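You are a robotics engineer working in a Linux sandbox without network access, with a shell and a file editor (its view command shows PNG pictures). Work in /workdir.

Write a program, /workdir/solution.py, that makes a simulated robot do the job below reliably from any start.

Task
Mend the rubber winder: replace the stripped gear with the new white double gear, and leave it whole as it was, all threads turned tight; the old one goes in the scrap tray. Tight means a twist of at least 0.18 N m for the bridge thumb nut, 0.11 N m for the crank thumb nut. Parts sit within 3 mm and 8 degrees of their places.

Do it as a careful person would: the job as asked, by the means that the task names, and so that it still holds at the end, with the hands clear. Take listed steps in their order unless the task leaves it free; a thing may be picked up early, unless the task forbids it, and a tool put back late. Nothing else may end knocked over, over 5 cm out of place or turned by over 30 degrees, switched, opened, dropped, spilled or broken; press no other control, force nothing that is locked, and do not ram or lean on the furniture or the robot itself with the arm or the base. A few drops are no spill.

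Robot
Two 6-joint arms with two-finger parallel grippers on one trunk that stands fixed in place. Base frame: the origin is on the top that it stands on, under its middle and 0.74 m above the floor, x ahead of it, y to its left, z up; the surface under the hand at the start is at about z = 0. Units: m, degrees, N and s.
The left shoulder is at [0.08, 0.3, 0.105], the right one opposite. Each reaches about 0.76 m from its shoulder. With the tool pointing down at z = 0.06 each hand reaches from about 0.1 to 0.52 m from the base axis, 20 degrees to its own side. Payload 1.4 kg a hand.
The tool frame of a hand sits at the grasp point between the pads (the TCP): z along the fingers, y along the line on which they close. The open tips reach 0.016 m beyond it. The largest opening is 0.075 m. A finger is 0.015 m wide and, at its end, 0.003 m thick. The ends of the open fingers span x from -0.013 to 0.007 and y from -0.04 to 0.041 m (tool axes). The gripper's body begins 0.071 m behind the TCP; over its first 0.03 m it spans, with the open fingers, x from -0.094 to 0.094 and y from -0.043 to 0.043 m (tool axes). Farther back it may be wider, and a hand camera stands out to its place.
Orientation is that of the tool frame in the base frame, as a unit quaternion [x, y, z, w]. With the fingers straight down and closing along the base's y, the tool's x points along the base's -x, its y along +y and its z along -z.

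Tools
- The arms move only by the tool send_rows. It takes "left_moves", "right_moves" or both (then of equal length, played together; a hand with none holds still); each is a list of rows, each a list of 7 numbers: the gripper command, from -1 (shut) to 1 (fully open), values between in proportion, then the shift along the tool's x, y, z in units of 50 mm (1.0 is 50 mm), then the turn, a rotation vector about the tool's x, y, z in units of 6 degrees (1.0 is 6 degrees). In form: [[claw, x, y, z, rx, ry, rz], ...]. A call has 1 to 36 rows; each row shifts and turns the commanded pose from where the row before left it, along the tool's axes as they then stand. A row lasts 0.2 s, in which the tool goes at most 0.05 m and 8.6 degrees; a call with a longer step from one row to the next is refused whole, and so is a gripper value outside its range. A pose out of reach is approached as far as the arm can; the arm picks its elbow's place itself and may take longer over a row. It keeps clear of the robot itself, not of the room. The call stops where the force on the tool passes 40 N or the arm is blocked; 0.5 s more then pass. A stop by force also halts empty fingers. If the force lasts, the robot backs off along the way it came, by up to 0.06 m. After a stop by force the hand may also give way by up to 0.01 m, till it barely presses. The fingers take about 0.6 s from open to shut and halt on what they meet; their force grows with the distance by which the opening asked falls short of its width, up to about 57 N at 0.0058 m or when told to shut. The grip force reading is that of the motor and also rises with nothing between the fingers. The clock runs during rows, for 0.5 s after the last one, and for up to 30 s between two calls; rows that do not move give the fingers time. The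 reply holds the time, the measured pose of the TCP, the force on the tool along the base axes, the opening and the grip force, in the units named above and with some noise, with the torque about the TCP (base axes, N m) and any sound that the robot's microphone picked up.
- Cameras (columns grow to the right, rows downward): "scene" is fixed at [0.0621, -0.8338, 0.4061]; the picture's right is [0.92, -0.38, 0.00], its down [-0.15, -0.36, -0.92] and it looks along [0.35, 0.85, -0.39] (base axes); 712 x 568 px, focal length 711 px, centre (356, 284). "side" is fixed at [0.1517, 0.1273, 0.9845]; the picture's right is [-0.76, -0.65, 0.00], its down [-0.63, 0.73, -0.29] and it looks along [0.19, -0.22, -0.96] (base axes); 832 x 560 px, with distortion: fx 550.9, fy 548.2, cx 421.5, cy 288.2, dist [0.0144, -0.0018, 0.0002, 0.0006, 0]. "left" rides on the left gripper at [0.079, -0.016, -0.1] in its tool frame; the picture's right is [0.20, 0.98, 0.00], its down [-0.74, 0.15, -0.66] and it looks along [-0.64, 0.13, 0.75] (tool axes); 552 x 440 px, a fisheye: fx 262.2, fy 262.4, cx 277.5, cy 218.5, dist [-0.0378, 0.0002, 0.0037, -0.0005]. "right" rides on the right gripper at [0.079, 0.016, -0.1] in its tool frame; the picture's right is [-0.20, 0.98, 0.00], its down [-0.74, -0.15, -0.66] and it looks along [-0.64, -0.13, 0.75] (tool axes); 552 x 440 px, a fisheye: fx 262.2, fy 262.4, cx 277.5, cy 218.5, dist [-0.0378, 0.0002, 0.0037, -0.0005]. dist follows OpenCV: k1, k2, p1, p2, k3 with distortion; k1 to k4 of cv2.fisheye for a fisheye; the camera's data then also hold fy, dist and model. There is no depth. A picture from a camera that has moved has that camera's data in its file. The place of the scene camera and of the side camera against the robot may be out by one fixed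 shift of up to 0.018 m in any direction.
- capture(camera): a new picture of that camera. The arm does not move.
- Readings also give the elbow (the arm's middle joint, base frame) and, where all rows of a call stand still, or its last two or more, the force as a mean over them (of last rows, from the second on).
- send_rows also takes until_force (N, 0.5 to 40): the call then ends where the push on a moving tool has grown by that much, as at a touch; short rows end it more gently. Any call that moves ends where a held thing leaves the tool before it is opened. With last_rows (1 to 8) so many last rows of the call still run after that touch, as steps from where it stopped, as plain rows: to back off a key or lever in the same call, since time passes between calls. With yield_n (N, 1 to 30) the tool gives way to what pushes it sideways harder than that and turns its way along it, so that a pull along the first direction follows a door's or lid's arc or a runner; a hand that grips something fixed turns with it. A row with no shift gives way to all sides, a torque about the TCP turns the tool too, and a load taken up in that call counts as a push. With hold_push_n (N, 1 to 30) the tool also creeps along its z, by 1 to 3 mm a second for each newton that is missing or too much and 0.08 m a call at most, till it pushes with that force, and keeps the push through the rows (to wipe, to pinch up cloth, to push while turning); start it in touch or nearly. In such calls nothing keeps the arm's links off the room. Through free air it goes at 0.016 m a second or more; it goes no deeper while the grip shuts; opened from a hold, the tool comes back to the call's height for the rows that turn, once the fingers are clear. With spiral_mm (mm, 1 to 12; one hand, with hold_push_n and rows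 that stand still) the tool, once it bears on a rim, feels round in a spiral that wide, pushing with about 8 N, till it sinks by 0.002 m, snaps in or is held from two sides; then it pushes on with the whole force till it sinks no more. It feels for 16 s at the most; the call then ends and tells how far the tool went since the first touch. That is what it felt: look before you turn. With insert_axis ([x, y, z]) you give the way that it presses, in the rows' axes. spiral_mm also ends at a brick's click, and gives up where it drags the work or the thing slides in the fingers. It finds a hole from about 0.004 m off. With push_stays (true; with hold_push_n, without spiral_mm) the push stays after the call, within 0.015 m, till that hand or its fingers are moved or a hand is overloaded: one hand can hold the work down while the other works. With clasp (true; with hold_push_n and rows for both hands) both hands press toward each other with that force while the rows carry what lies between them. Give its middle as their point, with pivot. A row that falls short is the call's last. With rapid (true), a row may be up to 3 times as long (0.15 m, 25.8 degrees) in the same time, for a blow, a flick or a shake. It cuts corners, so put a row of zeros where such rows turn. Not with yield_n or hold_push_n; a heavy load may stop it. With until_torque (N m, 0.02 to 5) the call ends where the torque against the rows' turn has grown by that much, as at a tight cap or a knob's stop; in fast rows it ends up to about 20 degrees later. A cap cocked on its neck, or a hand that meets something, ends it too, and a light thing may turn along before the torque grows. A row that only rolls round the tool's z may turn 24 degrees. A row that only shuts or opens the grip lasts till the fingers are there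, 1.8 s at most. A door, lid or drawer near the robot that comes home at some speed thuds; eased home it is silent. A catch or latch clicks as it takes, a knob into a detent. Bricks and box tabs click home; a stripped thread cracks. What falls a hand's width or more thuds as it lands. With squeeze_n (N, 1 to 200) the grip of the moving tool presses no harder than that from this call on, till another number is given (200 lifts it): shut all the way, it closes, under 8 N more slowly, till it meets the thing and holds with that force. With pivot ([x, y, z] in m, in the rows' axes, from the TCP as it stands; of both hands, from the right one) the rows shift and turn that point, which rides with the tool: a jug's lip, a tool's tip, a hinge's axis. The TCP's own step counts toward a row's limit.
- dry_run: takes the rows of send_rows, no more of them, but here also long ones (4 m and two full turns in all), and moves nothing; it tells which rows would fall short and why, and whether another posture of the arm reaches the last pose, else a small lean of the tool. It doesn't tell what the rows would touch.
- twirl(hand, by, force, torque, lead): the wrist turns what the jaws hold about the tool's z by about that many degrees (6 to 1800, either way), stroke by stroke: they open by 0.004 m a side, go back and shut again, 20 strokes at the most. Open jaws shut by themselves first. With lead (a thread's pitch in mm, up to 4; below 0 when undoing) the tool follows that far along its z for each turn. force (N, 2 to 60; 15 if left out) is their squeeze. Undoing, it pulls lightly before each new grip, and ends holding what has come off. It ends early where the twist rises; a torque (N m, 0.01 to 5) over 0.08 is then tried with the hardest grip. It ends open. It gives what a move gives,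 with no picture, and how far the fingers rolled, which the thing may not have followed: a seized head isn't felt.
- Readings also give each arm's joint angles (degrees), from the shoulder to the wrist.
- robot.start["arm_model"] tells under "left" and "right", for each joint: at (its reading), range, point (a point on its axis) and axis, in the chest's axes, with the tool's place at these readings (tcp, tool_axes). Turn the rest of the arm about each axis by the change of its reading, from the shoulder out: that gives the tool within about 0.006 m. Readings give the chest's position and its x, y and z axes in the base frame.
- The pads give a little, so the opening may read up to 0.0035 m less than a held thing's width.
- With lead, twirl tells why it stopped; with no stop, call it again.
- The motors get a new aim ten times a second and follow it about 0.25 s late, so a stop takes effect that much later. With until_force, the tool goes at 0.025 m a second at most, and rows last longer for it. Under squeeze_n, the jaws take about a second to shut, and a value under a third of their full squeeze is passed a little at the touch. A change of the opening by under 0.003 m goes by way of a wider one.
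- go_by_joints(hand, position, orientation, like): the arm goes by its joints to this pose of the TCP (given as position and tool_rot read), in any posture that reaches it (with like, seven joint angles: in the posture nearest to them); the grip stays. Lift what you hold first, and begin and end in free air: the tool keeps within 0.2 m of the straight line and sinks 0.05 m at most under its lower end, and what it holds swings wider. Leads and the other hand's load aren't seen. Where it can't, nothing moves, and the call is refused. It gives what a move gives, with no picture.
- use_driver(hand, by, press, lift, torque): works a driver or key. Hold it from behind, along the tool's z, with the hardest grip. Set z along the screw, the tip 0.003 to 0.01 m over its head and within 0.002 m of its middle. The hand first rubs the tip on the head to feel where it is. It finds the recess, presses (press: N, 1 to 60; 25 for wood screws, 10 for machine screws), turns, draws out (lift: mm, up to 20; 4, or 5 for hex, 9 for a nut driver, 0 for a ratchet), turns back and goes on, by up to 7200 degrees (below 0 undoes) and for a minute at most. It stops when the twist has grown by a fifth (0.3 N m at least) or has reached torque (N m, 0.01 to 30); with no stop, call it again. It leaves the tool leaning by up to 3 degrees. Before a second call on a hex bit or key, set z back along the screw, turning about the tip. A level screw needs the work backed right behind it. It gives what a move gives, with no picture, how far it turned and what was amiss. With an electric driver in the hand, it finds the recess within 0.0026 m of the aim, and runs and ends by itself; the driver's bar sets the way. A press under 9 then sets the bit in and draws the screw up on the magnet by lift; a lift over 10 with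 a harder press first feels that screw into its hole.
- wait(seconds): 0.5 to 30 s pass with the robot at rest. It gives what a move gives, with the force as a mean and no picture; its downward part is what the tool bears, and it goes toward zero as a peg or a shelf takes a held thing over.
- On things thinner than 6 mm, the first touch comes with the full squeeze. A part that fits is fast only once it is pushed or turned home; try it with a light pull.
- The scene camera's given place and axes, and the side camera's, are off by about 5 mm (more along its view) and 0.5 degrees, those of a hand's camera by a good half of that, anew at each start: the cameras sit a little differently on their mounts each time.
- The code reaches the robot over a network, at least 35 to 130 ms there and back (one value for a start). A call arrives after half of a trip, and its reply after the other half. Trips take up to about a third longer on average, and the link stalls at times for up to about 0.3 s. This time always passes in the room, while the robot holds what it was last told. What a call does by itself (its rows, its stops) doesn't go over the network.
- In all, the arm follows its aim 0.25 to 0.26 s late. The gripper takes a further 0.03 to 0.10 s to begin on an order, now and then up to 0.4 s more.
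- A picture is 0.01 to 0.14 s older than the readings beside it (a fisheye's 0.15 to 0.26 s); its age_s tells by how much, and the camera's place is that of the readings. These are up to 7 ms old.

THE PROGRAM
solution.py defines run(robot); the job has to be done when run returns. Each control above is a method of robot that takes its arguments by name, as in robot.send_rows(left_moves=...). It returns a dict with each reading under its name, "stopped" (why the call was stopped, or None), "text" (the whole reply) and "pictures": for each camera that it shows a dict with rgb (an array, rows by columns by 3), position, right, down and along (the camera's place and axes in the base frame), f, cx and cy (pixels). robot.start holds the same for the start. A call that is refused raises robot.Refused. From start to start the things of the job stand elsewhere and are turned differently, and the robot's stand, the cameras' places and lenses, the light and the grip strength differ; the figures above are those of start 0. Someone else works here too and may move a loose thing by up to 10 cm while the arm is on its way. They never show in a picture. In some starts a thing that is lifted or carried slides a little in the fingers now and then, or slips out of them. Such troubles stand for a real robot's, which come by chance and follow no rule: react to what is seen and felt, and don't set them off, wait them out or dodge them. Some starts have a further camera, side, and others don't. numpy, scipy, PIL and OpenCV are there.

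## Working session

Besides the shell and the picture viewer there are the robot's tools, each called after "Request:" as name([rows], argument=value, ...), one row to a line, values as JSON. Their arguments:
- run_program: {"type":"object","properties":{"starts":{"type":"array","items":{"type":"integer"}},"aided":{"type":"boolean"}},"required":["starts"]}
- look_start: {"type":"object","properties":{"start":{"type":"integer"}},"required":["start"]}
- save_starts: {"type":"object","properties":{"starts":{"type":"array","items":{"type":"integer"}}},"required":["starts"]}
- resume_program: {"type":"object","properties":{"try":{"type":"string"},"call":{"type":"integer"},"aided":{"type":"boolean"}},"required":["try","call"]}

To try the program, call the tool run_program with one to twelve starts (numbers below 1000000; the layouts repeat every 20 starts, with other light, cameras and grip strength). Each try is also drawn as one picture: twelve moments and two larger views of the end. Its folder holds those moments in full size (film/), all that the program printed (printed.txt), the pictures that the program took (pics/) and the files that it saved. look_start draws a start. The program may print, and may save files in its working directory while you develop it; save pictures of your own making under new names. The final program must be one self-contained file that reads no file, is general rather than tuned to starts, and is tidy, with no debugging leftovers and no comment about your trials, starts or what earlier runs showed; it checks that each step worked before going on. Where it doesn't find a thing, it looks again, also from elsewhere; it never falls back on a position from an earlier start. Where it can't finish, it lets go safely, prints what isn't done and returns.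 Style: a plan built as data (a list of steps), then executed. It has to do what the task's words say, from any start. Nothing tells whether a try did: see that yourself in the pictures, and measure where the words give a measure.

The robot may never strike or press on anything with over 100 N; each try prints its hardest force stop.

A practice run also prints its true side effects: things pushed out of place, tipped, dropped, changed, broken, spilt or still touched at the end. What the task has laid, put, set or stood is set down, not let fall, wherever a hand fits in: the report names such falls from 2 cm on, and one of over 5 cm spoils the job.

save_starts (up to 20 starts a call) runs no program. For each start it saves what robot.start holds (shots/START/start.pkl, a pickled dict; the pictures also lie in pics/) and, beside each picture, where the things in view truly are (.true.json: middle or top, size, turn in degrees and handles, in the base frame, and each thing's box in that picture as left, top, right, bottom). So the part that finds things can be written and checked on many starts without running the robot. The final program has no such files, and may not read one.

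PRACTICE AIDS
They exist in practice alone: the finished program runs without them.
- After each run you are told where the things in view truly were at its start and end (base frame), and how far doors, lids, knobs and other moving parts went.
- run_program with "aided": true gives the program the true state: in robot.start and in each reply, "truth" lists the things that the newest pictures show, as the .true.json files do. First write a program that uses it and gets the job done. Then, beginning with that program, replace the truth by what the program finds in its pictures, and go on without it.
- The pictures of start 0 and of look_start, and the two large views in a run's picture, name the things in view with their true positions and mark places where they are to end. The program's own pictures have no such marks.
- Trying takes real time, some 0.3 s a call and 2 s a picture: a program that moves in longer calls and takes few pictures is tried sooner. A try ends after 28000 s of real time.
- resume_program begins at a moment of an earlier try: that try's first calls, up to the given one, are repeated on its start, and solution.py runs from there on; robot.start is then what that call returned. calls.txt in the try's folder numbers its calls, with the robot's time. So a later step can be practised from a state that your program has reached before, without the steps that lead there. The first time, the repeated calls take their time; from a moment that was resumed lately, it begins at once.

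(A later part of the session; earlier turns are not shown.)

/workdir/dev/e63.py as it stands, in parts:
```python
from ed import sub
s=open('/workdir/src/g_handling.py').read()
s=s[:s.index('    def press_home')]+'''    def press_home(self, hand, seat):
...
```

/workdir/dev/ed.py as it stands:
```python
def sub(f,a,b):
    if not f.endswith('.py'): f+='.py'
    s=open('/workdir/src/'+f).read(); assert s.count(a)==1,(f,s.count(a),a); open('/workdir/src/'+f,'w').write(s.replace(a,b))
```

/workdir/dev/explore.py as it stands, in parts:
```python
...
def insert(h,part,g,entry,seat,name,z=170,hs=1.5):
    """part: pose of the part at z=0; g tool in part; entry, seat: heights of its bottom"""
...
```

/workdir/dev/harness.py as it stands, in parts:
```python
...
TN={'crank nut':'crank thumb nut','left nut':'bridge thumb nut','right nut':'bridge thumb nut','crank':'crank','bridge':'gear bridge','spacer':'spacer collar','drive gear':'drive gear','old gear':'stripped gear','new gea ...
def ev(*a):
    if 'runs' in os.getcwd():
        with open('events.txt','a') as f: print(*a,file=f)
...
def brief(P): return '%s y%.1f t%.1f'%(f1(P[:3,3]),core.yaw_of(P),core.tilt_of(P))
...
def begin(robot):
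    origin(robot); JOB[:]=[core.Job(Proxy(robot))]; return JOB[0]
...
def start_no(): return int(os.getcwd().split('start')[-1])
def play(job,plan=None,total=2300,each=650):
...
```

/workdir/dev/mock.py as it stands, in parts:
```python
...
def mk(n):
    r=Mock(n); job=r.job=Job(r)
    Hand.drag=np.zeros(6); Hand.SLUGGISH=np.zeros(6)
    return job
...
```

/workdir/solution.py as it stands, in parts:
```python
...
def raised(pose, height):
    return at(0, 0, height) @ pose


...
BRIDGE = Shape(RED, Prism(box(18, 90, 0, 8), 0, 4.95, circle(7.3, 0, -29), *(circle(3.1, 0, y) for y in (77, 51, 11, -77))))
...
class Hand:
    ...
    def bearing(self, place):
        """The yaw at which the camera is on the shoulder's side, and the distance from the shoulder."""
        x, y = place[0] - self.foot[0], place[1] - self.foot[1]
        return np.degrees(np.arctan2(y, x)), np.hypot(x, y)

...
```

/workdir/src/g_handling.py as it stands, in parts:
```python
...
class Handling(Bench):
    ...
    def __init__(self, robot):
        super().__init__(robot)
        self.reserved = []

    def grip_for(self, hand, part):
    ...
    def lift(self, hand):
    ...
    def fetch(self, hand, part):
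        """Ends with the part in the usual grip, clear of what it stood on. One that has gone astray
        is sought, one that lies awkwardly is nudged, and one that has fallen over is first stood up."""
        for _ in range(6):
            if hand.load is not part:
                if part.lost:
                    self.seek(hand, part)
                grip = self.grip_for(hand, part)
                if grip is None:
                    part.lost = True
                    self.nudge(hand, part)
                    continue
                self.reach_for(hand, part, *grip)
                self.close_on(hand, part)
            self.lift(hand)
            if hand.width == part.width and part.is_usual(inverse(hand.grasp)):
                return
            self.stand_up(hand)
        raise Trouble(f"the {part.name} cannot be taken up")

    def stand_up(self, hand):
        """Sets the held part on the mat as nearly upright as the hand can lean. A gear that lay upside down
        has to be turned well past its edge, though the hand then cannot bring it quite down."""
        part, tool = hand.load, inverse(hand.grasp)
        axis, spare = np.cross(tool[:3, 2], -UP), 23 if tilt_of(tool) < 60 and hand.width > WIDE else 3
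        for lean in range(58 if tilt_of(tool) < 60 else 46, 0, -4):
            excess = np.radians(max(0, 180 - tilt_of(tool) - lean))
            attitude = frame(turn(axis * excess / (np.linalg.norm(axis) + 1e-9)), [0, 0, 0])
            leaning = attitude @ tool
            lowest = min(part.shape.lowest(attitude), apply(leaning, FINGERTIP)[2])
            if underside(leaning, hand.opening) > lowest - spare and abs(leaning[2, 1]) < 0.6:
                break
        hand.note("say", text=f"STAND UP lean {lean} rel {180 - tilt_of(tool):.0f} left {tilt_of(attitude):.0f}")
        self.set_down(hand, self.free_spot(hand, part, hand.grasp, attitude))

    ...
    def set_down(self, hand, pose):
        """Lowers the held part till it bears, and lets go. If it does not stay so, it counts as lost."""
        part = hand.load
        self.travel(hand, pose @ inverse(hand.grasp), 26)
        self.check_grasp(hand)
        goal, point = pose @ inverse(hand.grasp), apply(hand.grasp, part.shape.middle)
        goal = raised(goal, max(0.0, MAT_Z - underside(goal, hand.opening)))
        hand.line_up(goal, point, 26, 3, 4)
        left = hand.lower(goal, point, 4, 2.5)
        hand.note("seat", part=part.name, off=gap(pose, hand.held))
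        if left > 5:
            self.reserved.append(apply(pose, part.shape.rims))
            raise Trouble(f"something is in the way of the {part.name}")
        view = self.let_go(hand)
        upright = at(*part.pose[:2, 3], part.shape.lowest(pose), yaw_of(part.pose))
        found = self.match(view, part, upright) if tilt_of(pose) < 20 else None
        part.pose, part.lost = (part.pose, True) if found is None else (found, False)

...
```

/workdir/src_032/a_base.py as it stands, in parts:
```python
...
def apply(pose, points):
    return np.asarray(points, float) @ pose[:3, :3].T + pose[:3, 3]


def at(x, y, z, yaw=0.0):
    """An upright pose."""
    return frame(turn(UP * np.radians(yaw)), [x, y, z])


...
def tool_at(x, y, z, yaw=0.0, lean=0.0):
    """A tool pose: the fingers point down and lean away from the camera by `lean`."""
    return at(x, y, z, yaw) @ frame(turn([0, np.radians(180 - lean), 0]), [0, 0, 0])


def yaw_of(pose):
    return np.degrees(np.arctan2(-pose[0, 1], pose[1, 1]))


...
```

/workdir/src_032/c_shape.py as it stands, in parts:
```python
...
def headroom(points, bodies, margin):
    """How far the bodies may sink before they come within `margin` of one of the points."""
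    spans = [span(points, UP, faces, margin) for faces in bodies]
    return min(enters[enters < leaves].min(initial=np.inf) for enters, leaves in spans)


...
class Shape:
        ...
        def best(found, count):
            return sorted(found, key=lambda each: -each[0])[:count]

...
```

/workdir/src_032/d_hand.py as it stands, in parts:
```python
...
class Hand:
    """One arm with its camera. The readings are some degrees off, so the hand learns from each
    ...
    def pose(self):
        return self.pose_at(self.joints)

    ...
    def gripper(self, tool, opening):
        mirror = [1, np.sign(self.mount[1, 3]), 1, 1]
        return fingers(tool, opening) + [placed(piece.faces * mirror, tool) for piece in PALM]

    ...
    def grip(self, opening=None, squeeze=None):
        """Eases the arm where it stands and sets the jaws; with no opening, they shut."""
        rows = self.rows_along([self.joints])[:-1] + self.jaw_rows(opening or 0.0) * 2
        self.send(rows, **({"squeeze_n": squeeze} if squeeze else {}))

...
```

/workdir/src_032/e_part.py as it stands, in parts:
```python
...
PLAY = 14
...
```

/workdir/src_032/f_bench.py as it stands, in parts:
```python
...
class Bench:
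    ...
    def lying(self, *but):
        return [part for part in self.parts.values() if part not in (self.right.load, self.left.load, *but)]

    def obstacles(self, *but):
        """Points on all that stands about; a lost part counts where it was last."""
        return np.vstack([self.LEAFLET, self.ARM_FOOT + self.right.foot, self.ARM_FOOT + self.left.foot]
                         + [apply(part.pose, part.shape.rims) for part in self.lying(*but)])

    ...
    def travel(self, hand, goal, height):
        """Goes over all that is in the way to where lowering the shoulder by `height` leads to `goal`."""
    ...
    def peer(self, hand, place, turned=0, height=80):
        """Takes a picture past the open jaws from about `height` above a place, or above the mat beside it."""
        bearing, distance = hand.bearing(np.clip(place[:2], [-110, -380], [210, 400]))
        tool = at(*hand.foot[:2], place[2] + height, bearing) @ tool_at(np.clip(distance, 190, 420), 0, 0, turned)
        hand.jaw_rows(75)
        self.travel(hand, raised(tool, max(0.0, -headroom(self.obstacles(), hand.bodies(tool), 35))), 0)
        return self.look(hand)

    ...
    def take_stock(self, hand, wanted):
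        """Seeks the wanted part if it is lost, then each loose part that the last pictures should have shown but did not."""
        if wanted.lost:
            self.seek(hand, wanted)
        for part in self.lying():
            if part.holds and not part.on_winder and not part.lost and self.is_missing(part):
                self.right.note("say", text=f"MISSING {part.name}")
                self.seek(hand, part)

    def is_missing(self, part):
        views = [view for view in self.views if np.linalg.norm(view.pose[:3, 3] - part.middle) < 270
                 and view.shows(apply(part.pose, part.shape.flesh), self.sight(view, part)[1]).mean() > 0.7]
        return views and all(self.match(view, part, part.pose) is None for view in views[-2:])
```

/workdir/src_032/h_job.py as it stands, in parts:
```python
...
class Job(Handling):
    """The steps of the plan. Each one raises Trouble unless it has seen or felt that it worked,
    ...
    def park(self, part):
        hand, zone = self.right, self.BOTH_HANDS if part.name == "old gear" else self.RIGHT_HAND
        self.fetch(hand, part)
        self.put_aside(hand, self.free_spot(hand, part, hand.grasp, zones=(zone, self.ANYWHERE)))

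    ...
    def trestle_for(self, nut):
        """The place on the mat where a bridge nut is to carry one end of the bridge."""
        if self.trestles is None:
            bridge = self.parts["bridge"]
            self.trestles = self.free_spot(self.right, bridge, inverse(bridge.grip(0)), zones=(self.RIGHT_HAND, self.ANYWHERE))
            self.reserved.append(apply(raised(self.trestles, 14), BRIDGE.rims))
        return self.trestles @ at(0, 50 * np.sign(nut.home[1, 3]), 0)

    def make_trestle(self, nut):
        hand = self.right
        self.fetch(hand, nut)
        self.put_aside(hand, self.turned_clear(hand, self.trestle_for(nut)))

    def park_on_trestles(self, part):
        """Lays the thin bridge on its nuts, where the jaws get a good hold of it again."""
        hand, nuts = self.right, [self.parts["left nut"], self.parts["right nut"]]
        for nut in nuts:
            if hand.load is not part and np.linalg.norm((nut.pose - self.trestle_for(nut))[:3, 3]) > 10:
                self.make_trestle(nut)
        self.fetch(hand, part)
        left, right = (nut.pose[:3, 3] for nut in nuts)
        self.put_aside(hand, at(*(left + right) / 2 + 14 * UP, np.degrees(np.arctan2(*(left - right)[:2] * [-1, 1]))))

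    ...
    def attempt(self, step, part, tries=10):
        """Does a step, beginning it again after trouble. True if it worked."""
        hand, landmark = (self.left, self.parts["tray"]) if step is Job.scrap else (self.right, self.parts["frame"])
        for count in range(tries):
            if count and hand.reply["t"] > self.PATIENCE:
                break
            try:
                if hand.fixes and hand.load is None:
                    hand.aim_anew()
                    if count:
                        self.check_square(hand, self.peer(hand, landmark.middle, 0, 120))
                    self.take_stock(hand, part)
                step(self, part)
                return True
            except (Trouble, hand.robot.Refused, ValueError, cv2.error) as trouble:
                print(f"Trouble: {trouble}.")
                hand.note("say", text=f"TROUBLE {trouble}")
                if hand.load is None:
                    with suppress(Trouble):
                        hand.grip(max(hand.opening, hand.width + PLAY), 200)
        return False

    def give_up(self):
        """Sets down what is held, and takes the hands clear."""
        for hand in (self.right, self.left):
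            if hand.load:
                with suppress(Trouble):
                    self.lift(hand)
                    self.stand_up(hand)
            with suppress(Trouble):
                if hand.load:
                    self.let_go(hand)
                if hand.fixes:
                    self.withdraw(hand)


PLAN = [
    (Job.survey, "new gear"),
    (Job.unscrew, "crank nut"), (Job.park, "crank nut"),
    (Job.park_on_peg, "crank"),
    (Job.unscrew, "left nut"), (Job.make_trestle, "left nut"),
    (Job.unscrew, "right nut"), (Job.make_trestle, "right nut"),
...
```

```bash
cd /workdir/dev; cat > e64.py <<'E'
from ed import sub
sub('f_bench','''    def obstacles(self, *but):''','''    def loose(self, *but):
        return [part for part in self.lying(*but) if part.holds and not part.on_winder]

    def obstacles(self, *but):''')
sub('f_bench','''        for part in self.lying():
            if part.holds and not part.on_winder and not part.lost and self.is_missing(part):''','''        for part in self.loose():
            if not part.lost and self.is_missing(part):''')
sub('f_bench','''    def is_missing(self, part):''','''    def look_round(self, hand):
        """Looks at each loose part, and seeks those that are no longer where they were."""
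        for part in self.loose():
            self.peer(hand, part.middle)
            self.take_stock(hand, part)

    def is_missing(self, part):''')
sub('g_handling','''        self.reserved = []
''','''        self.reserved, self.blocked = [], False
''')
sub('g_handling','''        for _ in range(6):
            if hand.load is not part:
''','''        for _ in range(6):
            if hand.load is not part:
                self.unload(hand)
''')
sub('g_handling','''    def stand_up(self, hand):''','''    def unload(self, hand):
        """Frees a hand: what it holds is set down wherever there is room."""
        if hand.load:
            self.lift(hand)
            self.stand_up(hand)

    def stand_up(self, hand):''')
sub('g_handling','''            self.reserved.append(apply(pose, part.shape.rims))
''','''            self.reserved.append(apply(pose, part.shape.rims))
            self.blocked = True
''')
sub('h_job','''    def make_trestle(self, nut):
        hand = self.right
''','''    def make_room(self, part, pose, *but):
        """Parks elsewhere what has come to lie where a part is to be set down."""
        bodies = part.shape.bodies(pose) + self.right.gripper(pose @ part.grip(0), part.width + PLAY)
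        for other in self.loose(part, *but):
            if headroom(apply(other.pose, other.shape.rims), bodies, 3) < 0:
                self.park(other)

    def make_trestle(self, nut):
        hand = self.right
        self.make_room(nut, self.trestle_for(nut))
''')
sub('h_job','''                self.make_trestle(nut)
        self.fetch(hand, part)
''','''                self.make_trestle(nut)
        self.make_room(part, self.trestles, *nuts)
        self.fetch(hand, part)
''')
sub('h_job','''            try:
                if hand.fixes and hand.load is None:
''','''            try:
                if self.blocked:
                    self.unload(hand)
                    self.blocked = False
                    self.look_round(hand)
                if hand.fixes and hand.load is None:
''')
sub('h_job','''            if hand.load:
                with suppress(Trouble):
                    self.lift(hand)
                    self.stand_up(hand)
''','''            with suppress(Trouble):
                self.unload(hand)
''')
E
python e64.py; cat > t73.py <<'E'
"""mock: a loose thing is moved onto a trestle / under the bridge / the tray is moved"""
from mock import *
TRUE={}
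Job.sightings=lambda job,part,looks:[(1,apply(TRUE.get(part.name,part.pose),part.shape.middle))]
def locate(job,sights,part,guess):
    return TRUE.pop(part.name) if part.name in TRUE else at(*guess[:2],9,yaw_of(part.pose))
Job.locate=locate
m0=Job.match
Job.match=lambda job,view,part,pose,*a:None if part.name in TRUE else m0(job,view,part,pose,*a)
im0=Job.is_missing
Job.is_missing=lambda job,part:part.name in TRUE and np.linalg.norm((job.right.pose[:3,3]-part.middle)[:2])<SEE[0]
l0=Hand.lower
def lower(h,goal,point,beyond,slack=np.inf):
    if h.load:
        for k,P in TRUE.items():
            if headroom(apply(P,h.robot.job.parts[k].shape.rims),h.bodies(goal),0.1)<-5: return 15
    return l0(h,goal,point,beyond,slack)
Hand.lower=lower; SEE=[45]
case=sys.argv[1]
for n in map(int,sys.argv[2:]):
    job=mk(n); t=job.right.robot.T; TRUE.clear(); SEE[0]=45 if n%2 else 400
    TRUE['new gear']=at(*(np.array(t['white double gear']['centre'])-t['winder frame']['centre'])[:2]*1e3,9); done=False; ok=True
    for step,name in PLAN:
        STEP[0]=step.__name__+' '+name
        if STEP[0]=='make_trestle left nut' and case!='tray':
            job.trestle_for(job.parts[name]); TRUE['new gear']=job.trestles@at(8,dict(left=55,right=-55,mid=0)[case],0)
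        if case=='tray' and step is Job.scrap:
            f0=job.fetch
            def fetch(h,p,f0=f0,job=job):
                f0(h,p); del job.fetch; TRUE['tray']=at(-40 if n%2 else 30,-50,0)@job.parts['tray'].pose
            job.fetch=fetch
        if not job.attempt(step,job.parts[name],6): print(n,'FAILED',STEP[0]); ok=False; break
    print(case,n,'ok' if ok else 'FAIL','calls',job.right.robot.n,list(TRUE),flush=True)
E
nproc; for c in left right mid tray; do (OMP_NUM_THREADS=1 timeout 150 python t73.py $c 15 2 9 0 1 > o_$c.txt 2>&1 &) ; done; sleep 120; grep -hv "   grip" o_left.txt o_right.txt o_mid.txt o_tray.txt | cut -c1-150
```

```text
2
Trouble: something is in the way of the left nut.
left 15 ok calls 601 []
   NEAR park_on_peg crank 62 [10.8 -30.3 150.4] y90.2 t158.3 body 0 [ -2.89 -30.57 132.  ] 0.6
Trouble: something is in the way of the left nut.
left 2 ok calls 588 []
Trouble: something is in the way of the right nut.
right 15 ok calls 603 []
   NEAR park_on_peg crank 62 [10.8 -30.3 150.4] y90.2 t158.3 body 0 [ -2.89 -30.57 132.  ] 0.6
right 2 ok calls 575 []
Trouble: something is in the way of the bridge.
mid 15 ok calls 610 []
   NEAR park_on_peg crank 62 [10.8 -30.3 150.4] y90.2 t158.3 body 0 [ -2.89 -30.57 132.  ] 0.6
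mid 2 ok calls 573 []
Trouble: something is in the way of the old gear.
tray 15 ok calls 583 []
   NEAR park_on_peg crank 62 [10.8 -30.3 150.4] y90.2 t158.3 body 0 [ -2.89 -30.57 132.  ] 0.6
Trouble: something is in the way of the old gear.
tray 2 ok calls 570 []
```

```bash
cd /workdir/dev; grep -h " ok \|FAIL\|Error" o_left.txt o_right.txt o_mid.txt o_tray.txt | cut -c1-150; cat > sol_moved.py <<'E'
import sys; sys.path.insert(0,'/workdir/dev')
from harness import *
CASES={275:'natural',201:'right',202:'right',210:'mid',217:'right',219:'right',216:'mid',211:'left',220:'left',204:'tray',209:'tray',215:'tray'}
def stale(job,case,r):
    c=core; gear=job.parts['new gear']; true=gear.pose; best=None
    for k in range(14):
        a=r.uniform(0,6.3); d=r.uniform(60,100); gear.pose=c.at(d*np.cos(a),d*np.sin(a),0)@true
        if gear.pose[1,3]>-135 and gear.pose[0,3]>-90 or gear.pose[0,3]<-130: continue
        job.trestles=None; job.reserved=[]
        try: job.trestle_for(job.parts['left nut'])
        except c.Trouble: continue
        off=np.linalg.norm((job.trestles@c.at(0,dict(left=50,right=-50,mid=0)[case],0)-true)[:2,3])
        if best is None or off<best[0]: best=off,gear.pose,job.trestles,job.reserved
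        if off<16: break
    off,gear.pose,job.trestles,job.reserved=best; job.views=[]
    ev('STALE',case,'off %.0f'%off,'true',brief(true),'believed',brief(gear.pose),'trestles',brief(job.trestles)); return off
def run(robot):
    c=core; n=start_no(); r=np.random.default_rng(n); case=CASES[n]; job=begin(robot)
    if case=='natural': return play(job,c.PLAN[:9],total=1000) and None
    if case=='tray':
        gear=job.parts['new gear']
        if not play(job,c.PLAN[:1]): return
        gear.name='old gear'; TN['old gear']='white double gear'
        if not play(job,[(c.Job.bring_over,'new gear')]): return
        f0=c.Job.fetch
        def fetch(j,h,p):
            f0(j,h,p); c.Job.fetch=f0; j.parts['tray'].pose=c.at(*{204:(50,10),209:(10,-65),215:(-35,60)}[n],0)@j.parts['tray'].pose
        c.Job.fetch=fetch
        play(job,[(c.Job.scrap,'new gear'),c.PLAN[-1]],total=900); return
    if not play(job,c.PLAN[:5]): return
    stale(job,case,r); play(job,c.PLAN[5:9],total=1000)
E
cat > t74.py <<'E'
from mock import *
import sol_moved as S
for n,case in S.CASES.items():
    if case in('tray','natural'): continue
    job=mk(n%20)
    job.attempt(*[PLAN[0][0],job.parts['new gear']]); job.travel(job.right,tool_at(0,76,125,50),0)
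    job.parts['crank nut'].pose=at(100,-100,9); job.parts['crank'].pose=job.CRANK_REST
    t0=time.process_time(); print(n,case,'%.0f'%S.stale(job,case,np.random.default_rng(n)),'cpu %.0f'%(time.process_time()-t0),flush=True)
E
pkill -f t73.py; timeout 200 python t74.py
```

```text
left 15 ok calls 601 []
left 2 ok calls 588 []
left 9 ok calls 586 []
right 15 ok calls 603 []
right 2 ok calls 575 []
right 9 ok calls 587 []
mid 15 ok calls 610 []
mid 2 ok calls 573 []
mid 9 ok calls 592 []
tray 15 ok calls 583 []
tray 2 ok calls 570 []
201 right 23 cpu 2
202 right 64 cpu 2
210 mid 64 cpu 2
217 right 106 cpu 3
219 right 65 cpu 1
216 mid 58 cpu 1
211 left 24 cpu 4
220 left 101 cpu 3
```

```bash
cd /workdir/dev; python - <<'E'
s=open('sol_moved.py').read()
a=s.index('def stale'); b=s.index('def run')
s=s[:a]+'''def stale(job,case,r):
    c=core; gear=job.parts['new gear']; true=gear.pose; bridge=job.parts['bridge']
    job.trestles=c.at(*true[:2,3],9,job.right.bearing(true[:3,3])[0]-90)@c.at(r.uniform(-16,16),r.uniform(-10,10)-dict(left=50,right=-50,mid=0)[case],0)
    job.reserved.append(c.apply(c.raised(job.trestles,14),c.BRIDGE.rims))
    gear.pose=c.at(*job.trestles[:3,0]*85)@true; job.views=[]
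    room=c.headroom(job.obstacles(bridge),c.BRIDGE.bodies(job.trestles),8)
    ev('STALE',case,'true',brief(true),'believed',brief(gear.pose),'trestles',brief(job.trestles)); return room,[round(job.right.bearing(c.apply(job.trestles,[0,y,0]))[1]) for y in (-50,0,50)]
'''+s[b:]
s=s.replace("201:'right',202:'right',210:'mid',217:'right',219:'right',216:'mid',211:'left',220:'left'","201:'mid',202:'right',210:'mid',217:'left',219:'right',216:'right',211:'left',220:'right'")
open('sol_moved.py','w').write(s)
E
sed -i "s/'%.0f'%S.stale(job,case,np.random.default_rng(n))/S.stale(job,case,np.random.default_rng(n))/" t74.py; timeout 200 python t74.py; cp sol_moved.py ../solution.py
```

```text
201 mid (np.float64(inf), [220, 270, 320]) cpu 0
202 right (np.float64(-20.0), [255, 305, 355]) cpu 0
210 mid (np.float64(-20.0), [219, 269, 319]) cpu 0
217 left (np.float64(inf), [200, 250, 300]) cpu 0
219 right (np.float64(-20.0), [222, 272, 322]) cpu 0
216 right (np.float64(inf), [231, 281, 331]) cpu 0
211 left (np.float64(inf), [217, 267, 317]) cpu 0
220 right (np.float64(inf), [231, 281, 331]) cpu 0
```

```bash
cd /workdir/dev; sed -i "s/210:'mid'/237:'mid'/; s/219:'right'/221:'right'/; s/202:'right'/231:'right'/" sol_moved.py; timeout 200 python t74.py; cp sol_moved.py ../solution.py
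```

```text
201 mid (np.float64(inf), [220, 270, 320]) cpu 0
231 right (np.float64(inf), [326, 376, 426]) cpu 0
237 mid (np.float64(inf), [237, 287, 337]) cpu 0
217 left (np.float64(inf), [200, 250, 300]) cpu 0
221 right (np.float64(inf), [264, 314, 364]) cpu 0
216 right (np.float64(inf), [231, 281, 331]) cpu 0
211 left (np.float64(inf), [217, 267, 317]) cpu 0
220 right (np.float64(inf), [231, 281, 331]) cpu 0
```

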